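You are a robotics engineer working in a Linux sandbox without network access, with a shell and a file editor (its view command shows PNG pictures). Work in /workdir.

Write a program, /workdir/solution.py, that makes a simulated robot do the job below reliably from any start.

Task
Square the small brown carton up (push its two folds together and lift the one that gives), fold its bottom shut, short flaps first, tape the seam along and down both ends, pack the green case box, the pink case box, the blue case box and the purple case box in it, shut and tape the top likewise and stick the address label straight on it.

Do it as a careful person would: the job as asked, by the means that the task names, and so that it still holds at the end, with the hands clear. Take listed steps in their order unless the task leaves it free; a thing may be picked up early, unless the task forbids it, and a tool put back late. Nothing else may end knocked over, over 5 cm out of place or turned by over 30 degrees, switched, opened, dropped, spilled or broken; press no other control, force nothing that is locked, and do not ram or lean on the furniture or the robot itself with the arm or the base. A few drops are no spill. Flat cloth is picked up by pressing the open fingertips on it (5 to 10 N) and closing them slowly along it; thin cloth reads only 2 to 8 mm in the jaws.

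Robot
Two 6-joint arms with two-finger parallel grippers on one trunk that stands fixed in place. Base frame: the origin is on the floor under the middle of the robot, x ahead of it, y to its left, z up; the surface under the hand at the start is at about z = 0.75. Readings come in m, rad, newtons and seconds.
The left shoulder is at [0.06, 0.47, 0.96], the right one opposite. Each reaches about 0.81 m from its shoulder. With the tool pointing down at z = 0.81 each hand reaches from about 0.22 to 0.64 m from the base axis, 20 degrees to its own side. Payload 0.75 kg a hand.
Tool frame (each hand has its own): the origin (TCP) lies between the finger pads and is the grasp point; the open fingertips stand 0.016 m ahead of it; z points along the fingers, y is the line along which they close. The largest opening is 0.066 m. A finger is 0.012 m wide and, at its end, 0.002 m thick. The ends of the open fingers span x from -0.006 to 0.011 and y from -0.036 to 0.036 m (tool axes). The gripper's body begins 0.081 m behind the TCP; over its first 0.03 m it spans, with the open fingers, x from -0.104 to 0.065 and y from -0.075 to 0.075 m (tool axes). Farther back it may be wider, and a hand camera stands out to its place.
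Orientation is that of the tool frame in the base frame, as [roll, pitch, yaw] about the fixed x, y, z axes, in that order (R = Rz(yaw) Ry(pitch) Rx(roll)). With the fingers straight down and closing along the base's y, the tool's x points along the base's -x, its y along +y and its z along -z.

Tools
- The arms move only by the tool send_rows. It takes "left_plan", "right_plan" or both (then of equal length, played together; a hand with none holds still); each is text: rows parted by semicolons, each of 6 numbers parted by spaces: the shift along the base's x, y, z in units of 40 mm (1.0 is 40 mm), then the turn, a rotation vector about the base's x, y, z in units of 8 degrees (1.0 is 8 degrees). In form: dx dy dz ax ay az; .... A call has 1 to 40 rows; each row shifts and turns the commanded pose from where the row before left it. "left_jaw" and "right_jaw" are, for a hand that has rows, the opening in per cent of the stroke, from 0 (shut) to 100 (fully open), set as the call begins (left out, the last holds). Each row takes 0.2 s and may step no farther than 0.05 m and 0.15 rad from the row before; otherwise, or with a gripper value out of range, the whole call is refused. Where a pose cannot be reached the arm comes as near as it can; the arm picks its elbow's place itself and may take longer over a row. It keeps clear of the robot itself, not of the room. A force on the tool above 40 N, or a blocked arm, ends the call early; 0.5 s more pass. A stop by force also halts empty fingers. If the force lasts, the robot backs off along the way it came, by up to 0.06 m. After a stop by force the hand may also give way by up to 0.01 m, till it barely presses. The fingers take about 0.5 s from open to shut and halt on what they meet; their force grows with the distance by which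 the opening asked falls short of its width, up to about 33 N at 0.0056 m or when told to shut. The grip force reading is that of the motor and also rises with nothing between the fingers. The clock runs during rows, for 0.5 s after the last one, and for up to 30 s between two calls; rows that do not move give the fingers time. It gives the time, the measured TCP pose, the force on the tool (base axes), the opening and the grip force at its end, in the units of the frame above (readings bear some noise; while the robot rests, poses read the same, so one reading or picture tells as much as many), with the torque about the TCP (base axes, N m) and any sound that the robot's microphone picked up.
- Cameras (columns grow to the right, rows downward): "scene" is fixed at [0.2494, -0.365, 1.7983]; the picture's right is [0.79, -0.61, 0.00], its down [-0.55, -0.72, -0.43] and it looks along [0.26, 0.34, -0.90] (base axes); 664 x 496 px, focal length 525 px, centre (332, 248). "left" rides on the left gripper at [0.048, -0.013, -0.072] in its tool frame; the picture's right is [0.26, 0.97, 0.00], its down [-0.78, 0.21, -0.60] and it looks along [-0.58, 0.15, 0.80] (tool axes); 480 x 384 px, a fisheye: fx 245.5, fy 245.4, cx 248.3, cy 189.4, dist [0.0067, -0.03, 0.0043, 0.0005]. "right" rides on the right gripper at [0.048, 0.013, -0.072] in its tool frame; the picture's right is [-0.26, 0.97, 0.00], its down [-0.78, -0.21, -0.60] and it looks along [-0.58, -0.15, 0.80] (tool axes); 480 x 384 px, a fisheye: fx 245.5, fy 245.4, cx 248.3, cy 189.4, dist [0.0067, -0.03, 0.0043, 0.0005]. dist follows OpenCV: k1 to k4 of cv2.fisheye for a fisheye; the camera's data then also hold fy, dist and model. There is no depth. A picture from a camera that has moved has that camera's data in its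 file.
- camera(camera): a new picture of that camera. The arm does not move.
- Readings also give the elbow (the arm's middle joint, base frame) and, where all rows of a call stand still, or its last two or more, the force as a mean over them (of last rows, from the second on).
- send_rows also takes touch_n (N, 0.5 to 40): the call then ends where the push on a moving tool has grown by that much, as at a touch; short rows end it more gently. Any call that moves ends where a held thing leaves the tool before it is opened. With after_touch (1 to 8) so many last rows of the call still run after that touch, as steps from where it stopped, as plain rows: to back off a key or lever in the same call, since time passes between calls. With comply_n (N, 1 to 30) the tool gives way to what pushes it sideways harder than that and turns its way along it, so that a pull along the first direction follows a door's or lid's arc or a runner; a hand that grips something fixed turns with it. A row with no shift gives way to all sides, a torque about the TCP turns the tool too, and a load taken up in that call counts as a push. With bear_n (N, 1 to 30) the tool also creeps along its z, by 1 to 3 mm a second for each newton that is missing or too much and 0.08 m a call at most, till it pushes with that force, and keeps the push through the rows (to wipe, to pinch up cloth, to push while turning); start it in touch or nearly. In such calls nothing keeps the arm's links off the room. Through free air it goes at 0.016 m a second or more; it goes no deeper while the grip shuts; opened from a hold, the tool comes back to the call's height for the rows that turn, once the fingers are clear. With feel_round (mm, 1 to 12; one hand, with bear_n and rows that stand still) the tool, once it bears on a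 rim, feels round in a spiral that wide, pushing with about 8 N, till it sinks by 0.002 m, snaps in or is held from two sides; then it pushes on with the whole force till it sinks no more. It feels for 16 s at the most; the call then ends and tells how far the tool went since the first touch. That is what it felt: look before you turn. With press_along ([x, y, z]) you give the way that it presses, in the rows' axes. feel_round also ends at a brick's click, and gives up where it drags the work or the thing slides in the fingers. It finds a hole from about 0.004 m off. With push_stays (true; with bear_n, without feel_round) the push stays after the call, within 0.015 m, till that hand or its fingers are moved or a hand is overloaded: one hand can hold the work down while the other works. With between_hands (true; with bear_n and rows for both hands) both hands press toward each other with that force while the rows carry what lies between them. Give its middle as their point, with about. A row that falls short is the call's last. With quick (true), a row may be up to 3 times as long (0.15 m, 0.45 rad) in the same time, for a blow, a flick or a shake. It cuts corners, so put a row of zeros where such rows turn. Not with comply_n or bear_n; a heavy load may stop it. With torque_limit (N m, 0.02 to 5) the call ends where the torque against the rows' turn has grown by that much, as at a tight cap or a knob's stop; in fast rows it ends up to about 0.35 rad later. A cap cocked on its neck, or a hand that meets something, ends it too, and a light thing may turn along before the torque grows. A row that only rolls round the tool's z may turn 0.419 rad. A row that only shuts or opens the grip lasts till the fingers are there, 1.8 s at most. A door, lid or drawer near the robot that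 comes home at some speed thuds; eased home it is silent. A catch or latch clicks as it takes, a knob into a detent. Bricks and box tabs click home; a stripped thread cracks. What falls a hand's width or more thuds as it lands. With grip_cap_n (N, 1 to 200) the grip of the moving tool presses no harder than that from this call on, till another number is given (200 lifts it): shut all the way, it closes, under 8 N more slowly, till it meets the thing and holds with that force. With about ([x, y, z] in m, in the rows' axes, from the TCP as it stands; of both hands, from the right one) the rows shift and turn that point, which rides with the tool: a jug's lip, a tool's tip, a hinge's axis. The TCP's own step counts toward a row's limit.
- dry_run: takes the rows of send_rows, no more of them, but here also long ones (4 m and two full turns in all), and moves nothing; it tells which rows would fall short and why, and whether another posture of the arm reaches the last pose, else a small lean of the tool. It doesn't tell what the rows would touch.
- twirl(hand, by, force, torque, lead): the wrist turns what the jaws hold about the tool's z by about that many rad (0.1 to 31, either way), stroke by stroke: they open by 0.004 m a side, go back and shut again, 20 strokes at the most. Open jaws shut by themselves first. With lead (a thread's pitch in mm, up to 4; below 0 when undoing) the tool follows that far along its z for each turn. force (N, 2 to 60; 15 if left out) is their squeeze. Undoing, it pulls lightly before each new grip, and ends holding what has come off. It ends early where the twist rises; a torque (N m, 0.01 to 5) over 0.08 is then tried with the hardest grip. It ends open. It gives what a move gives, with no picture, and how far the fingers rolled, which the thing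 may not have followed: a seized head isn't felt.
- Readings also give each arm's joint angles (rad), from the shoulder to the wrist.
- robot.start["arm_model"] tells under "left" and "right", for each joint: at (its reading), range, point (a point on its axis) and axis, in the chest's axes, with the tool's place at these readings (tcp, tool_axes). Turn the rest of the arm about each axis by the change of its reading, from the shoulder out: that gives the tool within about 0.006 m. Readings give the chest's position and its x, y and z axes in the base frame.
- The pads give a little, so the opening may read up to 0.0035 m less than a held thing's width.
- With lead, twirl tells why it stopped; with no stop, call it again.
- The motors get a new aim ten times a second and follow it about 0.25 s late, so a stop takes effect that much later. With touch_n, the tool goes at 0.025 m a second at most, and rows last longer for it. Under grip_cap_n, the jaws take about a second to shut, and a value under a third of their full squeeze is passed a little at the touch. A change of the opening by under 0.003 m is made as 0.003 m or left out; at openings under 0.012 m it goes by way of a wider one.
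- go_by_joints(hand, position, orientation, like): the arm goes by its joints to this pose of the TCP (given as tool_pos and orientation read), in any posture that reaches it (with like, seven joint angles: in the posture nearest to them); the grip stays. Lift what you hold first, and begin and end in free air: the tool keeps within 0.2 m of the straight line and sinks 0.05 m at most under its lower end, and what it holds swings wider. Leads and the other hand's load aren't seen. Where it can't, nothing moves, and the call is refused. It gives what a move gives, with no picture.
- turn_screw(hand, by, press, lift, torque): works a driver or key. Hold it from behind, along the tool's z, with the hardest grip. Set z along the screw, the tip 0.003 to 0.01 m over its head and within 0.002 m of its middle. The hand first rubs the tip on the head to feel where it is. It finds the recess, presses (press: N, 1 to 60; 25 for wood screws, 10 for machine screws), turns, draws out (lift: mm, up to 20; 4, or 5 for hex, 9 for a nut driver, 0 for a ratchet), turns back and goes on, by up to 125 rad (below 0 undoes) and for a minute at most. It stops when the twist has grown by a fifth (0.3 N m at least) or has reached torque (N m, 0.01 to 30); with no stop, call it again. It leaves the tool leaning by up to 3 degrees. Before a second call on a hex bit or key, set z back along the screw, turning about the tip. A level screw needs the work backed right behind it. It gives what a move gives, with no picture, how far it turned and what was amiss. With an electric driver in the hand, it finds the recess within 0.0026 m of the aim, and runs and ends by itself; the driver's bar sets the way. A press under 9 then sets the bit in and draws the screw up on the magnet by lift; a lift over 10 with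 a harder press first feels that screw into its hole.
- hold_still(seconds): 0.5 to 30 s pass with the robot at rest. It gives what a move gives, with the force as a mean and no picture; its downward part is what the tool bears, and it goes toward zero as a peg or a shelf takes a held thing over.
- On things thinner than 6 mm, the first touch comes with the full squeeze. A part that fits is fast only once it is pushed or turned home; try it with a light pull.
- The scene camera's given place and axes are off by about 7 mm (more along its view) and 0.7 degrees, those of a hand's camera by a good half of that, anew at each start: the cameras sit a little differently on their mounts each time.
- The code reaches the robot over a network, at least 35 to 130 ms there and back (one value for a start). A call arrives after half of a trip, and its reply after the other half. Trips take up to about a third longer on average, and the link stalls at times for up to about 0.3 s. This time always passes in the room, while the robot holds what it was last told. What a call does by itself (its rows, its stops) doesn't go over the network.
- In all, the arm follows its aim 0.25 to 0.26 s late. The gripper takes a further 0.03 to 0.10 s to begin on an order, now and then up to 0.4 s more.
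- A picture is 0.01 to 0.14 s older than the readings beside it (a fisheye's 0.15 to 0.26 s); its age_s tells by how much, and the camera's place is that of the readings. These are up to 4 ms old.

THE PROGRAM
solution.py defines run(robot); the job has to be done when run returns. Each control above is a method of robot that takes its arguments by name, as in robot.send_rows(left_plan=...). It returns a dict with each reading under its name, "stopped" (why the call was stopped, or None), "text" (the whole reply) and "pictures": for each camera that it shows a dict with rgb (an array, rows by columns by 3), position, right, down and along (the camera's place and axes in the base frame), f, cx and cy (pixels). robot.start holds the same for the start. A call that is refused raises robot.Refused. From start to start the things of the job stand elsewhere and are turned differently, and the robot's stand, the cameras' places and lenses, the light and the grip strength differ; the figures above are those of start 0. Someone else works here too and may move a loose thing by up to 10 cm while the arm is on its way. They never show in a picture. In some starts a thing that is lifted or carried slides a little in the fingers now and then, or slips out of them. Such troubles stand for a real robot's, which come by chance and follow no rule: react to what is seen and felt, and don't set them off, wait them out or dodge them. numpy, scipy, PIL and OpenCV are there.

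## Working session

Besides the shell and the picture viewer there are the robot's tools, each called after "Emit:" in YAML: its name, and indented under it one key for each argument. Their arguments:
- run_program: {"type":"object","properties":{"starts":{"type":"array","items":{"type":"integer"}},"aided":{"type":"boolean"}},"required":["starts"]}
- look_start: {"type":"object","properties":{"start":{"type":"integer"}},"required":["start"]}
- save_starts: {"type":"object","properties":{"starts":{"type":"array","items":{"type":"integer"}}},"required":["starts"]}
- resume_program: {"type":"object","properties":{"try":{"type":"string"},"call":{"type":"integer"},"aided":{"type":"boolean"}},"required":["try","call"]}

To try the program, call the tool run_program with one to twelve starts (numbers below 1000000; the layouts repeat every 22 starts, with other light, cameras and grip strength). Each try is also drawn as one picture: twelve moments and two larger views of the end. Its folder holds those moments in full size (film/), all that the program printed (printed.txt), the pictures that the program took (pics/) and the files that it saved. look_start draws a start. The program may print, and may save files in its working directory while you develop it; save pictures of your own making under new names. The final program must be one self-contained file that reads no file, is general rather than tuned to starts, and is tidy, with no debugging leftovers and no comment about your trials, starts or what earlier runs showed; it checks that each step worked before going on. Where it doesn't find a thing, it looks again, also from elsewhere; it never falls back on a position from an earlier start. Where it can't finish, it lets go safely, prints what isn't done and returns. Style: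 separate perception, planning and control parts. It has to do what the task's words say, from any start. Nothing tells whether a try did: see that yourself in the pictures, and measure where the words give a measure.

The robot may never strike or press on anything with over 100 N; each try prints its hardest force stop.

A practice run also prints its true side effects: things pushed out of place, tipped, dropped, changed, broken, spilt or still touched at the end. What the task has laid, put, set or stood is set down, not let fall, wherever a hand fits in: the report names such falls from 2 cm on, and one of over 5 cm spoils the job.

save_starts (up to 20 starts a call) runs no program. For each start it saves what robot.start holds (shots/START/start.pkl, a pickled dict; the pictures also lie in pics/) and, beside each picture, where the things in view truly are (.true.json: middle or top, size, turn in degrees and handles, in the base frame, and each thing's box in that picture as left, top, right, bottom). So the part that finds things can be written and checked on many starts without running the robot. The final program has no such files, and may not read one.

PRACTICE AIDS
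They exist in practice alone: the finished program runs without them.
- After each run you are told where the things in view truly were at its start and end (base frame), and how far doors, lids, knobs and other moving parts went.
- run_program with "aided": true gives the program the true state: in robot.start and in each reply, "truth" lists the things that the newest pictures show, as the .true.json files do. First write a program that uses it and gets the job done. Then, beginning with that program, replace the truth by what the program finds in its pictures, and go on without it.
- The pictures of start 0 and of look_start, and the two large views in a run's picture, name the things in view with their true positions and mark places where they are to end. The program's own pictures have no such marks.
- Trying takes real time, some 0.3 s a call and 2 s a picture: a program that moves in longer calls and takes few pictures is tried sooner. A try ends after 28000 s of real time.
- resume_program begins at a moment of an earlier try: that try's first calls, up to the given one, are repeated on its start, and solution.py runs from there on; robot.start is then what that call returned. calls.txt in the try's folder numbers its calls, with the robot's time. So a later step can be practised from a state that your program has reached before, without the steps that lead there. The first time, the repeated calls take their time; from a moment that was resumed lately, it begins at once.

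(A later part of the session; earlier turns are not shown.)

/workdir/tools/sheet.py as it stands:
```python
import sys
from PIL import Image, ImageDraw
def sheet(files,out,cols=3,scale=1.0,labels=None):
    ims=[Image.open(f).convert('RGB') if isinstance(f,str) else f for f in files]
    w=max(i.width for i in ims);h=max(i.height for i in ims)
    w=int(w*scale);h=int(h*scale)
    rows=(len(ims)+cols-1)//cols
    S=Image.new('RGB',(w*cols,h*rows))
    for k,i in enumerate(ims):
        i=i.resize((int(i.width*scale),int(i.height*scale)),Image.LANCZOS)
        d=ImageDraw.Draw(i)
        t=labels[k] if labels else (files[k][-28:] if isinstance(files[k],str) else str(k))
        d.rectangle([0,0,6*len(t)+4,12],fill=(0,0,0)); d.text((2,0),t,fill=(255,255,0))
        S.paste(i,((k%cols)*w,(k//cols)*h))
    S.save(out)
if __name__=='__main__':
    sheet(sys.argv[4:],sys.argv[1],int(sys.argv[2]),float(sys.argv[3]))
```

```bash
cd /workdir; cat src/dev.py; cat src/cam.py; cat exp/e30.py
```

```text
import json,pickle
from PIL import Image
np.set_printoptions(precision=4,suppress=True,linewidth=160)
class Bot:
    def __init__(s,robot):
        s.r=robot; s.last=robot.start; s.cmd={h:s.pose(h) for h in SIDE}; s.log=[]; s.n=0; s.truth={}
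        s.take(robot.start,'start')
    def take(s,r,tag=''):
        if 'left_tool_pos' in r: s.last=r
        t=r.get('truth')
        if t:
            for x in (t['things'] if isinstance(t,dict) else t): s.truth[x['name']]=x
        s.log.append((tag,{k:v for k,v in r.items()},{h:s.cmd[h] for h in SIDE}))
    def pose(s,h):
        return np.array(s.last[h+'_tool_pos'],float),Rot.from_euler('xyz',s.last[h+'_orientation']).as_matrix()
    def q(s,h): return np.delete(np.array(s.last[h+'_joint angles']),2)
    def move(s,left=None,right=None,v=0.02,w=0.1,n=None,hold=0,tag='',**kw):
        """left/right: (p,R) or list of them"""
        g={h:([t] if isinstance(t,tuple) else t) for h,t in (('left',left),('right',right)) if t is not None}
        K=max(len(t) for t in g.values()) ; rows={h:[] for h in g}; cur={h:s.cmd[h] for h in g}
        for k in range(K):
            st={}
            for h in g:
                p,R=g[h][min(k,len(g[h])-1)]; p=cur[h][0] if p is None else np.array(p,float); R=cur[h][1] if R is None else R
                st[h]=(p-cur[h][0],rotvec(R@cur[h][1].T)); cur[h]=(p,R)
            m=n or max(1,max(math.ceil(max(np.linalg.norm(a)/v,np.linalg.norm(b)/w)-1e-6) for a,b in st.values()))
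            for h in g: rows[h]+=[np.r_[st[h][0]/m/0.04,st[h][1]/m/D(8)]]*m
        for h in g: rows[h]+=[np.zeros(6)]*hold
        N=len(rows[h])
        for i in range(0,N,40):
            a={h+'_plan':'; '.join(' '.join('%.5f'%x for x in r) for r in rows[h][i:i+40]) for h in g}
            r=s.r.send_rows(**a,**kw)
            if r['stopped']: break
        for h in g: s.cmd[h]=cur[h]
        s.take(r,tag)
        if r['stopped']:
            print('  STOP',r['stopped'])
            for h in g: s.cmd[h]=s.pose(h)
        s.show(tag,list(g))
        return r
    def show(s,tag,hs=SIDE):
        if tag.startswith('_'): return
        o='%-6s #%d t%.0f'%(tag,len(s.log)-1,s.last['time_s'])
        I=lambda v:' '.join('%d'%round(x) for x in v)
        for h in hs:
            p,R=s.pose(h)
            o+=' | %s %s e(%s) r(%s) F(%s) g%.1f'%(h[0].upper(),I(p*1e3),I((p-s.cmd[h][0])*1e3),I(np.degrees(rotvec(R@s.cmd[h][1].T))),I(s.last[h+'_contact_force']),s.last[h+'_finger_gap']*1e3)
        print(o,s.last.get('heard',''))
    def cam(s,c,tag=''):
        r=s.r.camera(camera=c); s.take(r,tag); return r['pictures'][c]
    def save(s): pickle.dump(s.log,open('log.pkl','wb'))
DOWN=frame([0,0,-1],y=[0,1,0])
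def at(tip,R,off=(0,0,0.016)): return (np.array(tip,float)-R@np.array(off),R)
def settle(b,tag='settle',**t):
    a={}
    for h,(p,R) in t.items():
        m,Rm=b.pose(h); a[h]=(b.cmd[h][0]+(p-m),R@Rm.T@b.cmd[h][1])
    return b.move(tag=tag,**a)
def tr(b,tag='',cam='scene',only=None):
    r=b.r.camera(camera=cam); b.take(r,tag); out=[]
    for t in r.get('truth',[]):
        n=t['name'].replace('small brown carton','C')
        if n=='C': out.append('C %s y%d t%d'%(t['centre'],t['yaw'],t['tilt']))
        elif n=='C inside': out.append('in %s y%d'%(t['top'],t['yaw']))
        elif 'now' in t: out.append('%s %d'%(''.join(w[:2] for w in n.split()[1:3]),t['now']))
        elif 'gun' in n: out.append('gun %s y%d t%d'%(t['centre'],t['yaw'],t['tilt']))
    print('  T',tag,'; '.join(o for o in sorted(out) if not o.endswith(' 0') and not o.startswith('bawa') and (only is None or o.startswith(only))))

def shift(b,tag='',left=None,right=None,**kw):
    a={h:(b.cmd[h][0]+np.array(d,float)/1e3,None) for h,d in (('left',left),('right',right)) if d is not None}
    return b.move(tag=tag,**a,**kw)
def resume(b,run,n):
    L=pickle.load(open('/workdir/runs/%s/log.pkl'%run,'rb')); b.cmd=dict(L[n][2])

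BETA=D(45)
GF=frame([math.sin(BETA),0,-math.cos(BETA)],y=[0,1,0])
def gunpose(roller,s,al):
    s=unit(s); Z=np.array([0,0,1.]); gx=-(math.cos(D(al))*s+math.sin(D(al))*Z); gz=np.cross(Z,s)
    G=np.column_stack([gx,np.cross(gz,gx),gz])
    return (np.array(roller)+G@[-0.18,0.0335,0],G@GF)
def grabgun(b,c,yaw):
    G=rz(D(yaw)); o=np.array(c)+G@[0.1415,-0.0505,0]
    R=G@frame([math.sin(D(42)),0,-math.cos(D(42))],y=[0,1,0]); p=o+G@[-0.18,0.0335,0.0]
    t=(p-R[:,2]*0.04+[0,0,0.03],R); b.move(right=t,v=0.04,w=0.14,right_jaw=70,tag='_'); settle(b,'_',right=t)
    t=(p,R); b.move(right=t,v=0.015,tag='_'); settle(b,'_',right=t)
    b.move(right=(None,None),n=4,right_jaw=0,tag='grip')
    shift(b,'_',None,[0,0,200],n=10)
def carton(b,cam='scene',tag=''):
    tr(b,tag,cam); t=b.truth['small brown carton inside']; R=rz(D(t['yaw']+90))
    return np.array(t['top'])+R@[0.045,0,0]-[0,0,0.088],R
def between(a,b,n):
    w=rotvec(b[1]@a[1].T)
    return [(a[0]+(b[0]-a[0])*k/n,Rot.from_rotvec(w*k/n).as_matrix()@a[1]) for k in range(1,n+1)]
def follow(h,q,path):
    out=[]
    for p,R in path:
        S=ik(h,p,R)
        if not S: return None
        n=min(S,key=lambda s:np.abs(s-q).sum())
        if np.abs(n-q).max()>0.45: return None
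        q=n; out.append(q)
    return out
def reach(b,tag='_',tol=0.002,v=0.03,w=0.13,jaws={},**t):
    b.move(tag='_',v=v,w=w,**t,**{h+'_jaw':j for h,j in jaws.items()})
    for i in range(3):
        if all(np.linalg.norm(b.pose(h)[0]-t[h][0])<tol for h in t): break
        settle(b,'_',**t)
    b.show(tag,list(t))
def wall(b,cam='scene'):
    r=b.r.camera(camera=cam); b.take(r); T={t['name'][19:]:t for t in r.get('truth',[]) if 'carton' in t['name']}
    th=[T[k]['now'] for k in ('left wall','right wall') if k in T]+[180-T[k]['now'] for k in ('back wall',) if k in T]
    c=T.get('',{}); i=T.get('inside',{})
    print('   th',th[:1],'C',c.get('centre'),c.get('yaw'),c.get('tilt'),'in',i.get('top'),i.get('yaw'),' '.join('%s%d'%(k[0]+k.split()[1][0],t['now']) for k,t in T.items() if 'flap' in k and abs(t['now'])>2))
    return th[0] if th else None
KJ=np.array([170,200,350,70,300,20.])
def jac(h,q):
    p,R,P,A=fk(h,q,True)
    return np.array([np.r_[np.cross(a,p-o),a] for o,a in zip(P,A)]).T
def pushing(b,h,pose,F):
    q=min(ik(h,*pose),key=lambda s:np.abs(s-b.q(h)).sum())
    return fk(h,q+jac(h,q)[:3].T@np.array(F,float)/KJ)
def tipof(b,h):
    p,R=b.pose(h); return p+R[:,2]*0.016
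X,Y,Z=np.eye(3)
def sol(h,pose):
    S=[s for s in ik(h,*pose) if s[4]>0]
    return S[0] if S else None
def margin(h,path):
    Q=[sol(h,p) for p in path]
    if any(q is None for q in Q): return -1
    Q=np.array(Q)
    if len(Q)>1 and np.abs(np.diff(Q,axis=0)).max()>1.2: return -0.5
    return min((Q-QMIN).min(),(QMAX-Q).min(),Q[:,4].min())
def travel(b,tag='_',jaws={},**t):
    Q={}
    for h,ps in t.items():
        Q[h]=[min(ik(h,*b.cmd[h]) or [b.q(h)],key=lambda s:np.abs(s-b.q(h)).sum())]+[sol(h,p) for p in ([ps] if isinstance(ps,tuple) else ps)]
    K=max(len(q) for q in Q.values()); P={h:[] for h in t}
    for k in range(1,K):
        e={h:(Q[h][min(k-1,len(Q[h])-1)],Q[h][min(k,len(Q[h])-1)]) for h in t}
        n=max(2,max(math.ceil(max(np.abs(c-a).max()/0.12,np.linalg.norm(fk(h,c)[0]-fk(h,a)[0])/0.03)) for h,(a,c) in e.items()))
        for h,(a,c) in e.items(): P[h]+=[fk(h,a+(c-a)*i/n) for i in range(1,n+1)]
    b.move(tag=tag,v=0.045,w=0.145,**P,**{h+'_jaw':j for h,j in jaws.items()})
def box_truth(b,cam='scene'):
    """frame of the squared carton: centre, columns u (to left wall), w (front to back), t (bottom to top)"""
    r=b.r.camera(camera=cam); b.take(r); T={t['name'][19:]:t for t in r.get('truth',[]) if 'carton' in t['name']}
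    A=[];B=[]
    for n,t in T.items():
        if n.endswith('wall') or n=='':
            A.append({'':(0,-.087,0),'back wall':(0,.087,0),'left wall':(.122,0,0),'right wall':(-.122,0,0)}[n]); B.append(t['centre'])
        if n.endswith('flap'):
            s,e=n.split()[:2]; e=1 if e=='top' else -1
            A.append({'front':(0,-.087,.0505*e),'back':(0,.087,.0505*e),'left':(.122,0,.047*e),'right':(-.122,0,.047*e)}[s]); B.append(t['pivot'])
    A=np.array(A);B=np.array(B); R=Rot.align_vectors(B-B.mean(0),A-A.mean(0))[0].as_matrix(); c=B.mean(0)-R@A.mean(0)
    th=[T[k]['now'] for k in ('left wall','right wall') if k in T]+[180-T[k]['now'] for k in ('back wall',) if k in T]
    print('   K',np.round(c*1e3).astype(int),'psi %.0f'%math.degrees(math.atan2(-R[0,0],R[1,0])),'t',np.round(R[:,2],2),'th',th[:1],' '.join('%s%d'%(k[0]+k.split()[1][0],t['now']) for k,t in sorted(T.items()) if 'flap' in k))
    return c,R
def kframe(psi,roll):
    """roll 0: lying on the front wall; 90: bottom up; -90: top up"""
    return rz(D(psi))@ry(D(roll))@np.column_stack([Y,Z,X])
def clasp(h,c,K,gap,sgn,tilt=0,off=(0,0)):
    u=K[:,0]*SIDE[h]; z=-u*math.cos(D(tilt))+K[:,2]*math.sin(D(tilt))
    return at(c+u*(0.1235+gap)+K[:,1]*off[0]+K[:,2]*off[1],frame(z,y=K[:,1]*sgn))
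# hand outline in tool axes (for clearance checks)
HULL=np.array([(x,y,z) for x in (-.025,.025) for y in (-.075,.075) for z in (-.07,-.10)]+[(.065,y,z) for y in (-.025,.025) for z in (-.07,-.095)]+[(-.11,y,z) for y in (-.03,.03) for z in (-.10,-.145)]+[(x,y,-.2) for x in (-.03,.03) for y in (-.03,.03)])
def lowest(pose): return (pose[0]+HULL@pose[1].T)[:,2].min()
def chains(h,path):
    """joint paths that follow the poses, each with its margin"""
    out=[]
    for q in ik(h,*path[0]):
        Q=[q]
        for p in path[1:]:
            S=ik(h,*p)
            if not S: Q=None; break
            n=min(S,key=lambda s:np.abs(s-Q[-1]).sum())
            if np.abs(n-Q[-1]).max()>1.0: Q=None; break
            Q.append(n)
        if Q is not None:
            Q=np.array(Q); out.append((min((Q-QMIN).min(),(QMAX-Q).min(),np.abs(Q[:,4]).min()),Q))
    return sorted(out,key=lambda t:-t[0])
def best(h,path):
    c=chains(h,path); return c[0] if c else (-1,None)
def clasp2(h,c,K,gap,gam,tilt,off=(0,0)):
    u=K[:,0]*SIDE[h]; y=K[:,1]*math.cos(D(gam))+K[:,2]*math.sin(D(gam)); R=frame(-u,y=y)@ry(D(tilt))
    return at(c+u*(0.1235+gap)+K[:,1]*off[0]+K[:,2]*off[1],R,(0.004*np.sign(tilt)*0,0,0.016))
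def goq(b,h,q,tag='_'):
    p,R=fk(h,q)
    r=b.r.go_by_joints(hand=h,position=list(map(float,p)),orientation=list(map(float,Rot.from_matrix(R).as_euler('xyz'))),like=list(map(float,np.insert(q,2,0))))
    b.cmd[h]=(p,R); b.take(r,tag)
    if r['stopped']: print('  STOP',r['stopped']); b.cmd[h]=b.pose(h)
    b.show(tag,[h])
def travelq(b,tag='_',jaws={},**t):
    Q={h:[min(ik(h,*b.cmd[h]) or [b.q(h)],key=lambda s:np.abs(s-b.q(h)).sum())]+(list(q) if isinstance(q,list) else [q]) for h,q in t.items()}
    K=max(len(q) for q in Q.values()); P={h:[] for h in t}
    for k in range(1,K):
        e={h:(Q[h][min(k-1,len(Q[h])-1)],Q[h][min(k,len(Q[h])-1)]) for h in t}
        n=max(2,max(math.ceil(max(np.abs(c-a).max()/0.12,np.linalg.norm(fk(h,c)[0]-fk(h,a)[0])/0.03)) for h,(a,c) in e.items()))
        for h,(a,c) in e.items(): P[h]+=[fk(h,a+(c-a)*i/n) for i in range(1,n+1)]
    b.move(tag=tag,v=0.045,w=0.145,**P,**{h+'_jaw':j for h,j in jaws.items()})
def stand_frame(b,cam='scene'):
    c,K=box_truth(b,cam); s=unit([K[0,0],K[1,0],0]); return c,s,np.cross(Z,s)
def choose(h,make,opts):
    r=[(best(h,make(o)),o) for o in opts]; (m,Q),o=max(r,key=lambda t:t[0][0]); return m,Q,o
def low(hd,tip,pit,rho=0,sg=-1,half=0.0):
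    """hand that points along the level direction hd, pitched down; rho rolls the line from the lower to the upper tip up from hd x Z"""
    z=hd*math.cos(D(pit))-Z*math.sin(D(pit)); up=Z*math.cos(D(pit))+hd*math.sin(D(pit))
    y=np.cross(hd,Z)*math.cos(D(rho))+up*math.sin(D(rho))
    return at(tip,frame(z,y=sg*y),(0,-sg*half,.016))
def near(h,pose,q): return min(ik(h,*pose),key=lambda s:np.abs(s-q).sum())
def servo(b,tag='_',gain=0.8,cap=0.045,off=None,again=0,**paths):
    """follows waypoints; what the arm falls short is added to the next command"""
    kw={k:paths.pop(k) for k in list(paths) if k not in SIDE}
    paths={h:([p] if isinstance(p,tuple) else p) for h,p in paths.items()}
    off=off if off is not None else {}
    K=max(len(p) for p in paths.values())
    for k in range(K+again):
        T={h:p[min(k,len(p)-1)] for h,p in paths.items()}; a={}
        for h,(p,R) in T.items():
            o,w=off.get(h,(np.zeros(3),np.zeros(3))); a[h]=(p+o,Rot.from_rotvec(w).as_matrix()@R)
        r=b.move(tag='_',**a,**kw)
        if r['stopped']: return off
        for h,(p,R) in T.items():
            o,w=off.get(h,(np.zeros(3),np.zeros(3))); m,Rm=b.pose(h); o=o+gain*(p-m); w=w+gain*rotvec(R@Rm.T)
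            off[h]=(o*min(1,cap/np.linalg.norm(o)),w*min(1,0.2/np.linalg.norm(w)))
    if not tag.startswith('_'):
        I=lambda v:' '.join('%d'%round(x) for x in v)
        print('%-6s #%d t%.0f'%(tag,len(b.log)-1,b.last['time_s']),*('| %s err(%s) off(%s) F(%s) g%.0f'%(h[0].upper(),I((b.pose(h)[0]-T[h][0])*1e3),I(off[h][0]*1e3),I(b.last[h+'_contact_force']),b.last[h+'_finger_gap']*1e3) for h in T))
    return off
def gun_truth(b,G0,cam='scene',show=True):
    """true gun frame (roller, axes) and the same in the right tool's frame"""
    from scipy.optimize import least_squares
    r=b.r.camera(camera=cam); b.take(r); t=[t for t in r.get('truth',[]) if 'gun' in t['name']]
    if not t or 'handles' not in t[0]: print('   gun not seen',t); return None
    t=t[0]; v=unit(np.array(t['handles'][0])-t['centre'])
    def res(w):
        G=Rot.from_rotvec(w).as_matrix()@G0
        return np.r_[G@unit([-93.5,-17,0])-v,math.acos(min(1,G[2,2]))-D(t['tilt']),0.5*math.hypot(G[0,0],G[1,0])*wrap(math.atan2(G[1,0],G[0,0])-D(t['yaw'])),0.01*w]
    G=Rot.from_rotvec(least_squares(res,np.zeros(3)).x).as_matrix()@G0; o=np.array(t['centre'])+G@[0.1415,-0.0505,0]
    p,R=b.pose('right'); Gt=R.T@G; ot=R.T@(o-p)
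    if show: print('   gun roller',np.round(o*1e3).astype(int),'al %.0f tilt %d'%(math.degrees(math.asin(-G[2,0])),t['tilt']),'| in tool',np.round(ot*1e3).astype(int),'swing %.0f nod %.0f roll %.0f'%(math.degrees(math.atan2(-Gt[0,0],Gt[2,0])),math.degrees(math.asin(Gt[1,0])),math.degrees(math.asin(Gt[1,2]))),[x['name'] for x in r['truth'] if 'tape' in x['name'] and 'gun' not in x['name']])
    return o,G,ot,Gt
def gunaxes(s,al):
    gx=-(math.cos(D(al))*s+math.sin(D(al))*Z); gz=np.cross(Z,s)
    return np.column_stack([gx,np.cross(gz,gx),gz])
def holding(roller,G,ot,Gt):
    R=G@Gt.T; return (roller-R@ot,R)
class View:
    """A picture with its lens and its pose (R: camera axes as columns, t: place)."""
    def __init__(self,pic):
        self.rgb=np.asarray(pic['rgb']); self.t=np.array(pic['position'],float)
        u,_,vt=np.linalg.svd(np.column_stack([pic['right'],pic['down'],pic['along']])); self.R=u@vt
        self.f=np.array([pic['f'],pic.get('fy',pic['f'])]); self.c=np.array([pic['cx'],pic['cy']])-0.5
        self.k=np.array(pic['dist'],float) if pic.get('model')=='fisheye' else None
    def pixel(self,Pc):
        Pc=np.asarray(Pc,float)
        if self.k is None: return Pc[...,:2]/np.maximum(Pc[...,2:],1e-6)*self.f+self.c
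        r=np.maximum(np.hypot(Pc[...,0],Pc[...,1]),1e-9); th=np.minimum(np.arctan2(r,Pc[...,2]),1.7); t2=th*th; k=self.k
        d=th*(1+t2*(k[0]+t2*(k[1]+t2*(k[2]+t2*k[3]))))
        return Pc[...,:2]*(d/r)[...,None]*self.f+self.c
    def project(self,P): return self.pixel((np.asarray(P,float)-self.t)@self.R)
    def ray(self,uv):
        m=(np.asarray(uv,float)-self.c)/self.f
        if self.k is None: d=np.concatenate([m,np.ones_like(m[...,:1])],-1)
        else:
            r=np.maximum(np.hypot(m[...,0],m[...,1]),1e-9); th=r.copy(); k=self.k
            for _ in range(12):
                t2=th*th; th=np.minimum(r/(1+t2*(k[0]+t2*(k[1]+t2*(k[2]+t2*k[3])))),1.7)
            d=np.concatenate([m*(np.sin(th)/r)[...,None],np.cos(th)[...,None]],-1)
        d=d@self.R.T
        return d/np.linalg.norm(d,axis=-1,keepdims=True)
    def on_level(self,uv,z):
        d=self.ray(uv); return self.t+d*((z-self.t[2])/d[...,2])[...,None]
def run(robot):
    b=Bot(robot); resume(b,'044_start1',-1)
    c=np.array([0.433,-0.111,0.886]); s=rz(D(48))@Y; n=np.cross(Z,s)
    P=lambda a,nn,z: c+s*a/1e3+n*nn/1e3+Z*(0.053+z/1e3)
    _,_,ot,Gt=gun_truth(b,gunaxes(s,65),show=False)
    def gp(a,z,al,d=0): G=gunaxes(s,al); return holding(P(a,0,z)-G[:,1]*d/1e3,G,ot,Gt)
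    off={}
    def go(a,z,al,d,**k):
        n0=len(b.log); servo(b,'_',off=off,right=gp(a,z,al,d),**k); h=[l[1].get('heard') for l in b.log[n0:] if l[1].get('heard')]; gap=b.last['right_finger_gap']; e=b.pose('right')[0]-gp(a,z,al,d)[0]
        g=gun_truth(b,gunaxes(s,al),show=False); T=b.truth; fl=[T['small brown carton %s bottom flap'%k]['now'] for k in ('front','back')]
        print('#%d'%n0,(a,z,al,d),'->',g and np.round([(g[0]-P(0,0,0))@e*1e3 for e in (s,n,Z)]).astype(int),g and 'al %.0f nod %.0f'%(math.degrees(math.asin(-g[1][2,0])),math.degrees(math.asin(g[3][1,0]))),'gap %.1f'%(gap*1e3),'e',np.round([e@u*1e3 for u in (s,n,Z)]).astype(int),h,fl,T['small brown carton inside']['top'][:2])
        return g
    g=go(-175,-48,78,0,again=1)
    if g: o,G,ot,Gt=g
    go(-150,-48,78,0,again=1)
    for x in ((-135,-48,82,15),(-135,-44,83,25),(-135,-40,84,35),(-135,-36,84,45),(-135,-15,78,45),(-133,3,72,45),(-122,11,66,45),(-100,12,64,45),(-78,12,62,45)):
        go(*x,gain=0,v=0.01)
    shift(b,'_',[0,0,70],n=6); shift(b,'_',[-10,30,20],n=3,left_jaw=0); go(-78,12,62,45,gain=0)
    L=lambda z: low(rz(D(-50))@-s,P(20,-64,z+5),32,180,1,0)
    b.move(tag='_',left=[(b.cmd['left'][0]+[0.08,0.08,0],None),L(40)]); servo(b,'L',again=1,left=L(12))
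    r=b.move(tag='press',left=(None,None),n=12,bear_n=12,press_along=[0,0,-1],push_stays=True); print(r['text'][:200])
    for x in ((-40,12,56,45),(0,12,52,45),(40,12,48,45),(80,12,44,45),(115,12,40,45),(130,6,36,40)):
        go(*x,gain=0,v=0.01)
    for x in ((128,-20,30,25),(120,-45,28,25),(120,-65,28,25)):
        go(*x,gain=0,v=0.01)
    for al in (40,50,60,70):
        go(128,-60,al,0,gain=0,v=0.01)
    go(175,-60,65,0,gain=0,v=0.01); go(200,20,60,0,gain=0,v=0.01)
    b.cam('left')
    b.save()
```

Emit:
resume_program:
  try: "044_start1"
  call: 147
  aided: true

```text
start 1: the program ran to its end; ended at 258 s after 64 calls; force stops 0; side effects: order gun is still touched; picture: runs/047_start1/film.png
truly, at the start (base frame, m): green case box middle [0.346, 0.102, 0.769], turned -41.0 degrees; small brown carton inside top [0.435, -0.085, 0.838], turned -90.0 degrees; pink case box middle [0.376, 0.24, 0.769], turned 170.0 degrees; blue case box middle [0.487, 0.139, 0.769], turned 90.0 degrees; purple case box middle [0.692, -0.273, 0.769], turned -83.0 degrees; address label middle [0.625, 0.16, 0.825], turned -90.0 degrees; small brown carton back bottom flap middle [0.386, -0.255, 0.762], turned to 0.0 degrees (shut 90.0, open 0.0); small brown carton front bottom flap middle [0.386, -0.085, 0.752], turned to 0.0 degrees (shut 90.0, open 0.0); small brown carton back wall middle [0.48, -0.255, 0.762], turned to 178.0 degrees (shut 90.0, open 0.0); small brown carton left bottom flap middle [0.39, -0.05, 0.759], turned to 0.0 degrees (shut 90.0, open 0.0); small brown carton left wall middle [0.48, -0.05, 0.759], turned to 2.0 degrees (shut 90.0, open 0.0); small brown carton back top flap middle [0.574, -0.255, 0.762], turned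 to 0.0 degrees (shut 90.0, open 0.0); small brown carton front top flap middle [0.574, -0.085, 0.752], turned to 0.0 degrees (shut 90.0, open 0.0); small brown carton left top flap middle [0.57, -0.05, 0.759], turned to 0.0 degrees (shut 90.0, open 0.0); red tape gun middle [0.499, -0.503, 0.779], turned 5.0 degrees; label feeder middle [0.651, 0.16, 0.787], turned -90.0 degrees
truly, at the end (base frame, m): small brown carton middle [0.363, -0.18, 0.886], turned -36.0 degrees; green case box middle [0.346, 0.102, 0.769], turned -41.0 degrees; small brown carton inside top [0.414, -0.11, 0.931], turned -36.0 degrees; pink case box middle [0.376, 0.24, 0.769], turned 170.0 degrees; blue case box middle [0.487, 0.139, 0.769], turned 90.0 degrees; purple case box middle [0.692, -0.273, 0.769], turned -83.0 degrees; address label middle [0.625, 0.16, 0.825], turned -90.0 degrees; small brown carton back wall middle [0.463, -0.039, 0.886], turned to 89.0 degrees (shut 90.0, open 0.0); red tape gun middle [0.266, 0.039, 1.114], turned -44.0 degrees; small brown carton back bottom flap middle [0.438, -0.073, 0.937], turned to 90.3 degrees (shut 90.0, open 0.0); small brown carton back top flap middle [0.46, -0.043, 0.793], turned to 6.8 degrees (shut 90.0, open 0.0); small brown carton left bottom flap middle [0.35, -0.062, 0.933], turned to 90.0 degrees (shut 90.0, open 0.0); small brown carton right bottom flap middle [0.476, -0.157, 0.933], turned to 90.1 degrees (shut 90.0, open 0.0); small brown carton front bottom flap middle [0.388, -0.145, 0.937], turned to 90.1 degrees (shut 90.0, open 0.0); small brown carton left wall middle [0.315, -0.037, 0.886], turned to 91.0 degrees (shut 90.0, open 0.0); small brown carton right wall middle [0.511, -0.182, 0.886], turned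 to 91.0 degrees (shut 90.0, open 0.0)
truly, parts that move: small brown carton back bottom flap turns from 90 (shut) to 0 (open) degrees: 0 at the start, 0 to 90.3 on the way, 90.3 at the end; small brown carton front bottom flap turns from 90 (shut) to 0 (open) degrees: 0 at the start, 0 to 90.1 on the way, 90.1 at the end; small brown carton back wall turns from 90 (shut) to 0 (open) degrees: 178 at the start, 89 to 178 on the way, 89 at the end; small brown carton left bottom flap turns from 90 (shut) to 0 (open) degrees: 0 at the start, 0 to 90.1 on the way, 90 at the end; small brown carton left wall turns from 90 (shut) to 0 (open) degrees: 2 at the start, 2 to 91 on the way, 91 at the end; small brown carton back top flap turns from 90 (shut) to 0 (open) degrees: 0 at the start, 0 to 6.8 on the way, 6.8 at the end; small brown carton front top flap turns from 90 (shut) to 0 (open) degrees: 0 at the start, 0 to 0 on the way, 0 at the end; small brown carton left top flap turns from 90 (shut) to 0 (open) degrees: 0 at the start, 0 to 0 on the way, 0 at the end
.3] [0.433, -0.112]
#18 (-133, 3, 72, 45) -> [-136    7   -9] al 61 nod -4 gap 22.7 e [-13  -2  -2] ['rip'] [90.1, 90.3] [0.433, -0.112]
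#20 (-122, 11, 66, 45) -> [-108   -5   11] al 57 nod -3 gap 22.7 e [ 0 -5 14] ['rip'] [90.1, 90.3] [0.433, -0.112]
#22 (-100, 12, 64, 45) -> [-85  -3  12] al 56 nod -3 gap 22.3 e [ 1 -2 15] ['rip'] [90.1, 90.3] [0.433, -0.112]
#24 (-78, 12, 62, 45) -> [-53   3  11] al 58 nod 1 gap 22.0 e [ 1  0 21] [] [90.1, 90.3] [0.433, -0.112]
#28 (-78, 12, 62, 45) -> [-51   6  11] al 58 nod 2 gap 22.0 e [ 2  0 21] [] [90.1, 90.3] [0.433, -0.112]
L      #32 t230 | L err(2 0 2) off(-2 1 -9) F(2 -2 3) g0
press  #33 t233 | L 462 -36 907 e(1 -1 -50) r(0 0 1) F(2 -2 2) g0.0 
time_s: 232.9
left_tool_pos: [0.4622, -0.0365, 0.9066]
left_orientation: [-3.138, 1.016, 1.545]
left_contact_force: [2.4, -1.7, 2.3]
left_mean force: [2.94, -2.22, 3.27]
left_still pressing with: 12
l
#34 (-40, 12, 56, 45) -> [-20   8  12] al 52 nod 1 gap 21.6 e [-1  4 24] ['rip'] [90.1, 90.3] [0.433, -0.112]
#36 (0, 12, 52, 45) -> [17 10 12] al 47 nod 1 gap 21.6 e [-1  5 25] ['rip'] [90.1, 90.3] [0.433, -0.112]
#38 (40, 12, 48, 45) -> [52  9 11] al 42 nod 1 gap 21.6 e [-1  5 26] ['rip'] [90.1, 90.3] [0.417, -0.116]
#40 (80, 12, 44, 45) -> [90  9 11] al 38 nod 1 gap 22.0 e [ 0  4 25] ['rip'] [90.1, 90.3] [0.417, -0.116]
#42 (115, 12, 40, 45) -> [120   9  12] al 33 nod -0 gap 22.0 e [-2  2 26] ['rip'] [90.1, 90.3] [0.415, -0.115]
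#44 (130, 6, 36, 40) -> [129   8  11] al 29 nod -1 gap 22.0 e [-2  2 27] [] [90.1, 90.3] [0.412, -0.113]
#46 (128, -20, 30, 25) -> [116   6  11] al 19 nod -4 gap 22.7 e [ 2  3 33] [] [90.1, 90.3] [0.417, -0.116]
#48 (120, -45, 28, 25) -> [101   7  11] al 13 nod -5 gap 24.1 e [ 1  3 43] ['rip'] [90.1, 90.3] [0.417, -0.116]
#50 (120, -65, 28, 25) -> [96  7 12] al 8 nod -10 gap 29.5 e [ 2  3 47] [] [90.1, 90.3] [0.418, -0.115]
#52 (128, -60, 40, 0) -> [85  5 12] al 20 nod -10 gap 30.2 e [ 4  2 27] ['rip'] [90.1, 90.3] [0.418, -0.114]
#54 (128, -60, 50, 0) -> [77  2 12] al 30 nod -11 gap 30.2 e [ 3  1 34] [] [90.1, 90.3] [0.419, -0.113]
#56 (128, -60, 60, 0) -> [72 -1 11] al 41 nod -10 gap 29.9 e [ 1  2 44] [] [90.1, 90.3] [0.419, -0.113]
#58 (128, -60, 70, 0) -> [69 -2 11] al 52 nod -9 gap 29.2 e [-1  1 54] [] [90.1, 90.3] [0.42, -0.113]
#60 (175, -60, 65, 0) -> [109  -2  10] al 47 nod -9 gap 28.4 e [-11   1  50] [] [90.1, 90.3] [0.42, -0.112]
#62 (200, 20, 60, 0) -> [193   1  28] al 58 nod 2 gap 21.6 e [1 0 9] ['snap'] [90.1, 90.3] [0.414, -0.11]
```

```bash
cd /workdir; head -30 runs/047_start1/printed.txt | cut -c1-220; ls runs/047_start1/pics | head -50
```

```text
#2 (-175, -48, 78, 0) -> [-168    2  -53] al 79 nod 3 gap 21.6 e [ 1  0 -7] [] [90.1, 90.3] [0.433, -0.112]
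#5 (-150, -48, 78, 0) -> [-152    0  -52] al 78 nod 3 gap 21.6 e [-1 -1 -4] [] [90.1, 90.3] [0.433, -0.112]
#8 (-135, -48, 82, 15) -> [-135    4  -53] al 79 nod 2 gap 21.6 e [-6  0 -3] [] [90.1, 90.3] [0.433, -0.112]
#10 (-135, -44, 83, 25) -> [-137    4  -52] al 78 nod 0 gap 22.0 e [-10   1  -3] [] [90.1, 90.3] [0.433, -0.112]
#12 (-135, -40, 84, 35) -> [-136    5  -49] al 77 nod -1 gap 22.0 e [-13   2  -4] ['rip'] [90.1, 90.3] [0.433, -0.112]
#14 (-135, -36, 84, 45) -> [-134    5  -45] al 74 nod -3 gap 22.7 e [-14   1  -2] [] [90.1, 90.3] [0.433, -0.112]
#16 (-135, -15, 78, 45) -> [-134    4  -25] al 68 nod -3 gap 22.7 e [-13   0  -2] ['rip'] [90.1, 90.3] [0.433, -0.112]
#18 (-133, 3, 72, 45) -> [-136    7   -9] al 61 nod -4 gap 22.7 e [-13  -2  -2] ['rip'] [90.1, 90.3] [0.433, -0.112]
#20 (-122, 11, 66, 45) -> [-108   -5   11] al 57 nod -3 gap 22.7 e [ 0 -5 14] ['rip'] [90.1, 90.3] [0.433, -0.112]
#22 (-100, 12, 64, 45) -> [-85  -3  12] al 56 nod -3 gap 22.3 e [ 1 -2 15] ['rip'] [90.1, 90.3] [0.433, -0.112]
#24 (-78, 12, 62, 45) -> [-53   3  11] al 58 nod 1 gap 22.0 e [ 1  0 21] [] [90.1, 90.3] [0.433, -0.112]
#28 (-78, 12, 62, 45) -> [-51   6  11] al 58 nod 2 gap 22.0 e [ 2  0 21] [] [90.1, 90.3] [0.433, -0.112]
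L      #32 t230 | L err(2 0 2) off(-2 1 -9) F(2 -2 3) g0
press  #33 t233 | L 462 -36 907 e(1 -1 -50) r(0 0 1) F(2 -2 2) g0.0 
time_s: 232.9
left_tool_pos: [0.4622, -0.0365, 0.9066]
left_orientation: [-3.138, 1.016, 1.545]
left_contact_force: [2.4, -1.7, 2.3]
left_mean force: [2.94, -2.22, 3.27]
left_still pressing with: 12
l
#34 (-40, 12, 56, 45) -> [-20   8  12] al 52 nod 1 gap 21.6 e [-1  4 24] ['rip'] [90.1, 90.3] [0.433, -0.112]
#36 (0, 12, 52, 45) -> [17 10 12] al 47 nod 1 gap 21.6 e [-1  5 25] ['rip'] [90.1, 90.3] [0.433, -0.112]
#38 (40, 12, 48, 45) -> [52  9 11] al 42 nod 1 gap 21.6 e [-1  5 26] ['rip'] [90.1, 90.3] [0.417, -0.116]
#40 (80, 12, 44, 45) -> [90  9 11] al 38 nod 1 gap 22.0 e [ 0  4 25] ['rip'] [90.1, 90.3] [0.417, -0.116]
#42 (115, 12, 40, 45) -> [120   9  12] al 33 nod -0 gap 22.0 e [-2  2 26] ['rip'] [90.1, 90.3] [0.415, -0.115]
#44 (130, 6, 36, 40) -> [129   8  11] al 29 nod -1 gap 22.0 e [-2  2 27] [] [90.1, 90.3] [0.412, -0.113]
#46 (128, -20, 30, 25) -> [116   6  11] al 19 nod -4 gap 22.7 e [ 2  3 33] [] [90.1, 90.3] [0.417, -0.116]
#48 (120, -45, 28, 25) -> [101   7  11] al 13 nod -5 gap 24.1 e [ 1  3 43] ['rip'] [90.1, 90.3] [0.417, -0.116]
#50 (120, -65, 28, 25) -> [96  7 12] al 8 nod -10 gap 29.5 e [ 2  3 47] [] [90.1, 90.3] [0.418, -0.115]
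179_right.json
179_right.png
180_scene.json
180_scene.png
183_scene.json
183_scene.png
186_scene.json
186_scene.png
188_scene.json
188_scene.png
190_scene.json
190_scene.png
192_scene.json
192_scene.png
194_scene.json
194_scene.png
196_scene.json
196_scene.png
198_scene.json
198_scene.png
200_scene.json
200_scene.png
202_scene.json
202_scene.png
204_scene.json
204_scene.png
208_scene.json
208_scene.png
214_scene.json
214_scene.png
216_scene.json
216_scene.png
218_scene.json
218_scene.png
220_scene.json
220_scene.png
222_scene.json
222_scene.png
224_scene.json
224_scene.png
226_scene.json
226_scene.png
228_scene.json
228_scene.png
230_scene.json
230_scene.png
232_scene.json
232_scene.png
234_scene.json
234_scene.png
```

View /workdir/runs/047_start1/film.png

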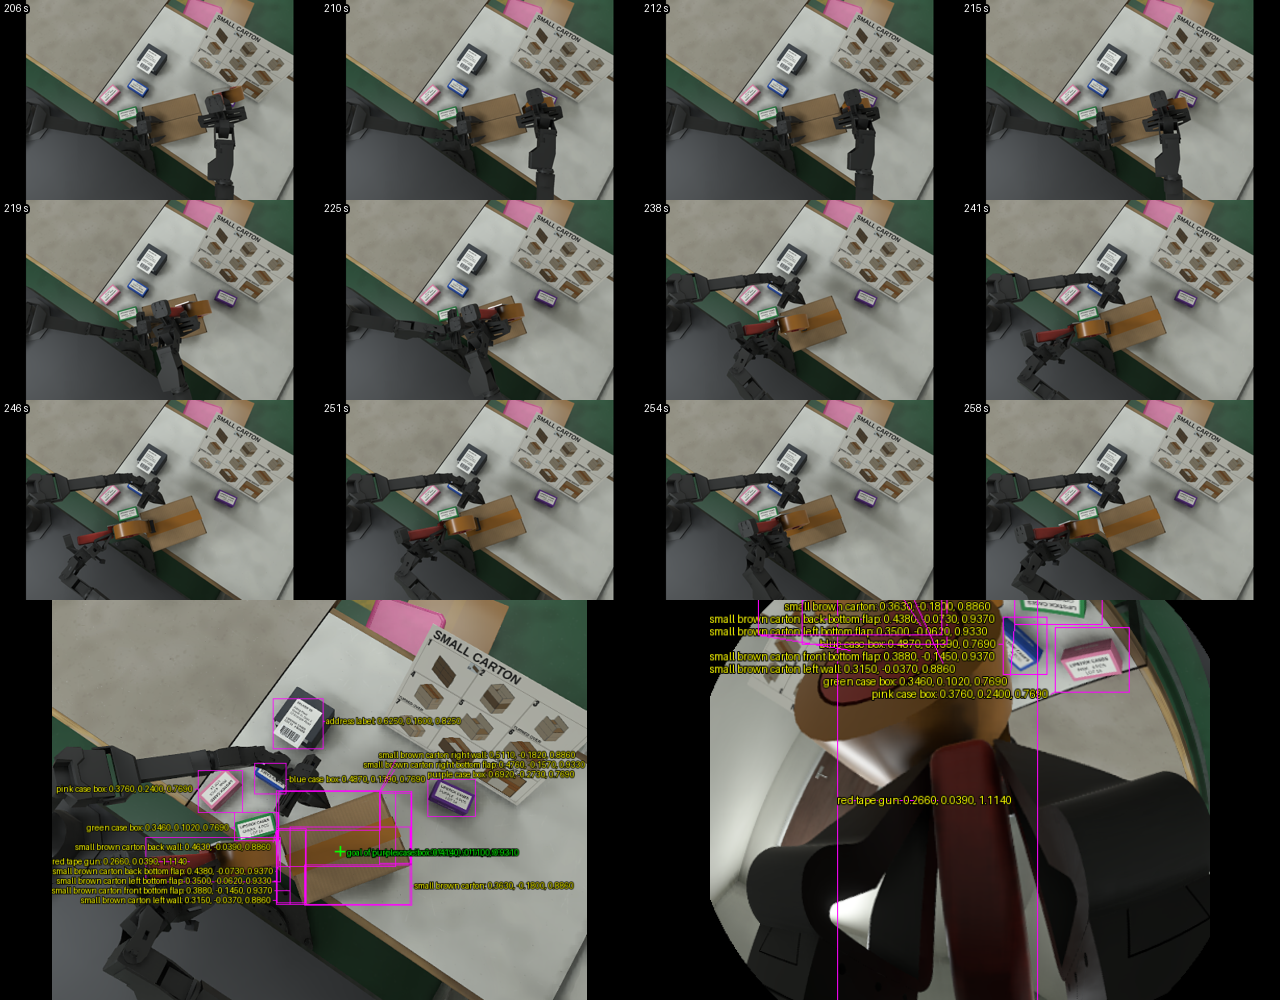

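```bash
cd /workdir; python3 tools/crop.py 047 scene 200 170 480 400 2 3 "-9:" ; ls runs/047_start1/pics | tail -6; cat tools/crop.py
```

```text
240_scene.json
240_scene.png
242_scene.json
242_scene.png
243_left.json
243_left.png
# crop.py RUN cam x0 y0 x1 y1 zoom cols slice
import glob,sys; sys.path.insert(0,'/workdir/tools')
from PIL import Image
from sheet import sheet
a=sys.argv; fs=sorted(glob.glob('/workdir/runs/%s*/pics/*%s.png'%(a[1],a[2]))); fs=eval('fs[%s]'%a[9]) if ':' in a[9] else [fs[int(i)] for i in a[9].split(',')]
B=tuple(map(int,a[3:7])); z=float(a[7])
sheet([Image.open(f).convert('RGB').crop(B).resize((int((B[2]-B[0])*z),int((B[3]-B[1])*z)),Image.BICUBIC) for f in fs],'/workdir/view/a.png',int(a[8]),1.0,[f.split('/')[-1][:-4] for f in fs])
```

View /workdir/view/a.png

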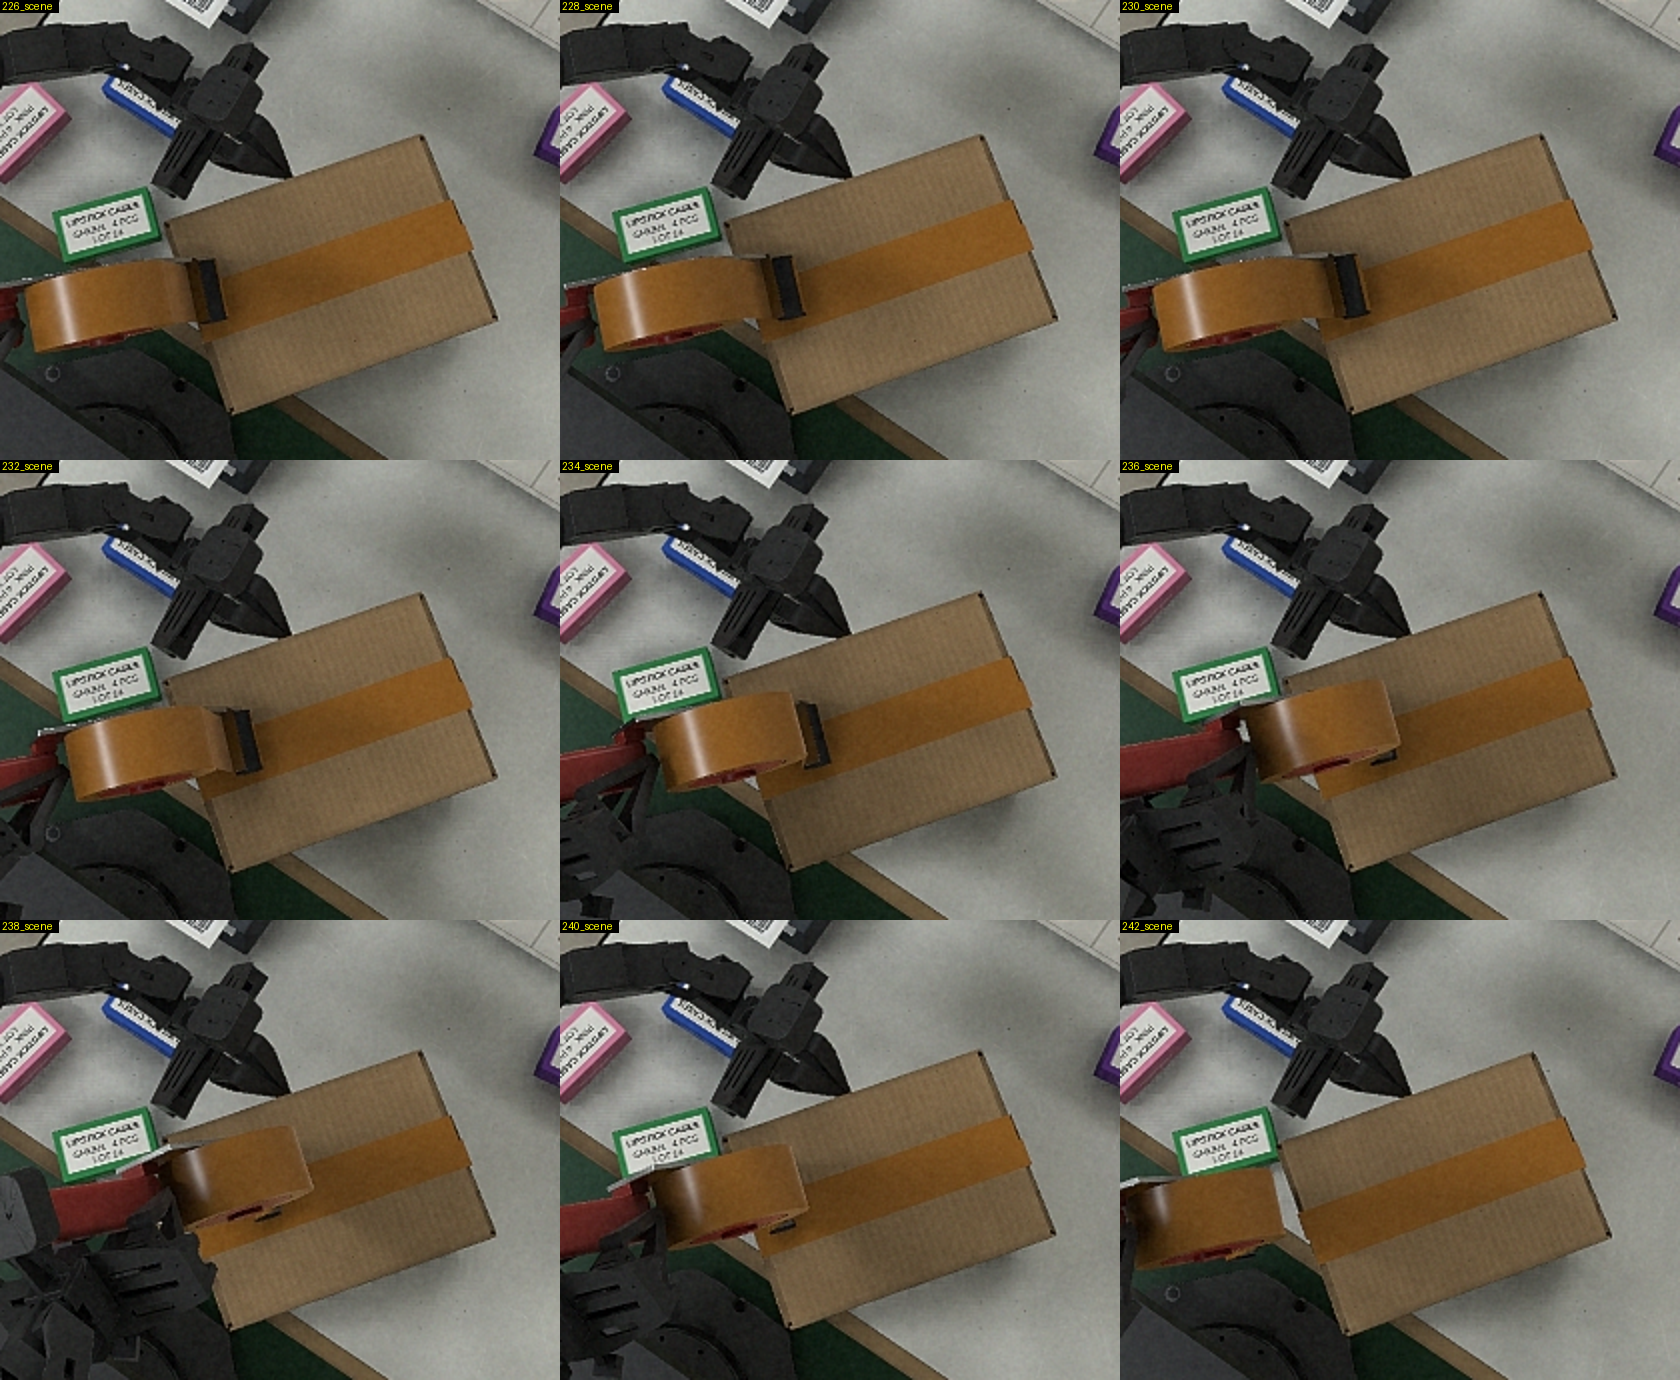

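```bash
cd /workdir; python3 tools/crop.py 047 scene 200 170 480 400 1.6 4 "5:17"; python3 - <<'E'
import pickle
L=pickle.load(open('/workdir/runs/047_start1/log.pkl','rb'))
for i,(t,r,c) in enumerate(L):
    if 'truth' in r and i%1==0 and r.get('pictures'):
        T={x['name'][19:]:x for x in r['truth'] if 'carton' in x['name']}
        print(i,[(k,T[k].get('centre') or T[k].get('top'),T[k].get('yaw'),T[k].get('tilt')) for k in ('','inside','back wall') if k in T])
E
```

```text
0 [('', [0.375, -0.176, 0.886], -42.0, 91), ('inside', [0.433, -0.112, 0.93], -42.0, None), ('back wall', [0.489, -0.045, 0.885], None, None)]
1 [('', [0.375, -0.176, 0.886], -42.0, 91), ('inside', [0.433, -0.112, 0.93], -42.0, None), ('back wall', [0.489, -0.045, 0.885], None, None)]
4 [('', [0.375, -0.176, 0.886], -42.0, 91), ('inside', [0.433, -0.112, 0.93], -42.0, None), ('back wall', [0.489, -0.045, 0.885], None, None)]
7 [('', [0.375, -0.176, 0.886], -42.0, 91), ('inside', [0.433, -0.112, 0.93], -42.0, None), ('back wall', [0.489, -0.045, 0.885], None, None)]
9 [('', [0.375, -0.176, 0.886], -42.0, 91), ('inside', [0.433, -0.112, 0.93], -42.0, None), ('back wall', [0.489, -0.045, 0.885], None, None)]
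11 [('', [0.375, -0.176, 0.886], -42.0, 91), ('inside', [0.433, -0.112, 0.93], -42.0, None), ('back wall', [0.489, -0.045, 0.885], None, None)]
13 [('', [0.375, -0.176, 0.886], -42.0, 91), ('inside', [0.433, -0.112, 0.93], -42.0, None), ('back wall', [0.489, -0.045, 0.885], None, None)]
15 [('', [0.375, -0.176, 0.886], -42.0, 91), ('inside', [0.433, -0.112, 0.93], -42.0, None), ('back wall', [0.489, -0.045, 0.885], None, None)]
17 [('', [0.375, -0.176, 0.886], -42.0, 91), ('inside', [0.433, -0.112, 0.93], -42.0, None), ('back wall', [0.489, -0.045, 0.885], None, None)]
19 [('', [0.375, -0.176, 0.886], -42.0, 91), ('inside', [0.433, -0.112, 0.93], -42.0, None), ('back wall', [0.489, -0.045, 0.885], None, None)]
21 [('', [0.375, -0.176, 0.886], -42.0, 91), ('back wall', [0.489, -0.045, 0.885], None, None)]
23 [('', [0.375, -0.176, 0.886], -42.0, 91), ('back wall', [0.489, -0.045, 0.885], None, None)]
25 [('', [0.375, -0.176, 0.886], -42.0, 91), ('back wall', [0.489, -0.045, 0.885], None, None)]
29 [('', [0.364, -0.185, 0.886], -37.0, 90), ('back wall', [0.467, -0.045, 0.886], None, None)]
35 [('', [0.364, -0.185, 0.886], -37.0, 90), ('back wall', [0.467, -0.045, 0.886], None, None)]
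37 [('', [0.364, -0.185, 0.886], -37.0, 90), ('back wall', [0.467, -0.045, 0.886], None, None)]
39 [('', [0.364, -0.185, 0.886], -37.0, 90), ('inside', [0.417, -0.116, 0.931], -37.0, None), ('back wall', [0.467, -0.045, 0.886], None, None)]
41 [('', [0.364, -0.185, 0.886], -37.0, 90), ('inside', [0.417, -0.116, 0.931], -37.0, None), ('back wall', [0.467, -0.045, 0.886], None, None)]
43 [('', [0.363, -0.184, 0.887], -37.0, 90), ('inside', [0.415, -0.115, 0.932], -37.0, None), ('back wall', [0.466, -0.044, 0.887], None, None)]
45 [('', [0.361, -0.183, 0.889], -37.0, 90), ('inside', [0.412, -0.113, 0.934], -37.0, None), ('back wall', [0.464, -0.043, 0.889], None, None)]
47 [('', [0.365, -0.185, 0.886], -37.0, 90), ('inside', [0.417, -0.116, 0.931], -37.0, None), ('back wall', [0.467, -0.045, 0.886], None, None)]
49 [('', [0.365, -0.185, 0.886], -37.0, 90), ('inside', [0.417, -0.116, 0.931], -37.0, None), ('back wall', [0.467, -0.045, 0.886], None, None)]
51 [('', [0.365, -0.184, 0.886], -37.0, 90), ('inside', [0.418, -0.115, 0.931], -37.0, None), ('back wall', [0.468, -0.044, 0.886], None, None)]
53 [('', [0.366, -0.183, 0.886], -37.0, 90), ('inside', [0.418, -0.114, 0.931], -37.0, None), ('back wall', [0.469, -0.043, 0.886], None, None)]
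55 [('', [0.366, -0.183, 0.886], -37.0, 90), ('inside', [0.419, -0.113, 0.931], -37.0, None), ('back wall', [0.469, -0.043, 0.886], None, None)]
57 [('', [0.366, -0.183, 0.886], -37.0, 90), ('inside', [0.419, -0.113, 0.931], -37.0, None), ('back wall', [0.469, -0.043, 0.886], None, None)]
59 [('', [0.367, -0.182, 0.886], -37.0, 90), ('inside', [0.42, -0.113, 0.931], -37.0, None), ('back wall', [0.47, -0.042, 0.886], None, None)]
61 [('', [0.367, -0.181, 0.886], -37.0, 90), ('inside', [0.42, -0.112, 0.931], -37.0, None), ('back wall', [0.47, -0.041, 0.885], None, None)]
63 [('', [0.363, -0.18, 0.886], -36.0, 90), ('inside', [0.414, -0.11, 0.931], -36.0, None), ('back wall', [0.463, -0.039, 0.886], None, None)]
64 [('', [0.363, -0.18, 0.886], -36.0, 90), ('inside', [0.414, -0.11, 0.931], -36.0, None), ('back wall', [0.463, -0.039, 0.886], None, None)]
```

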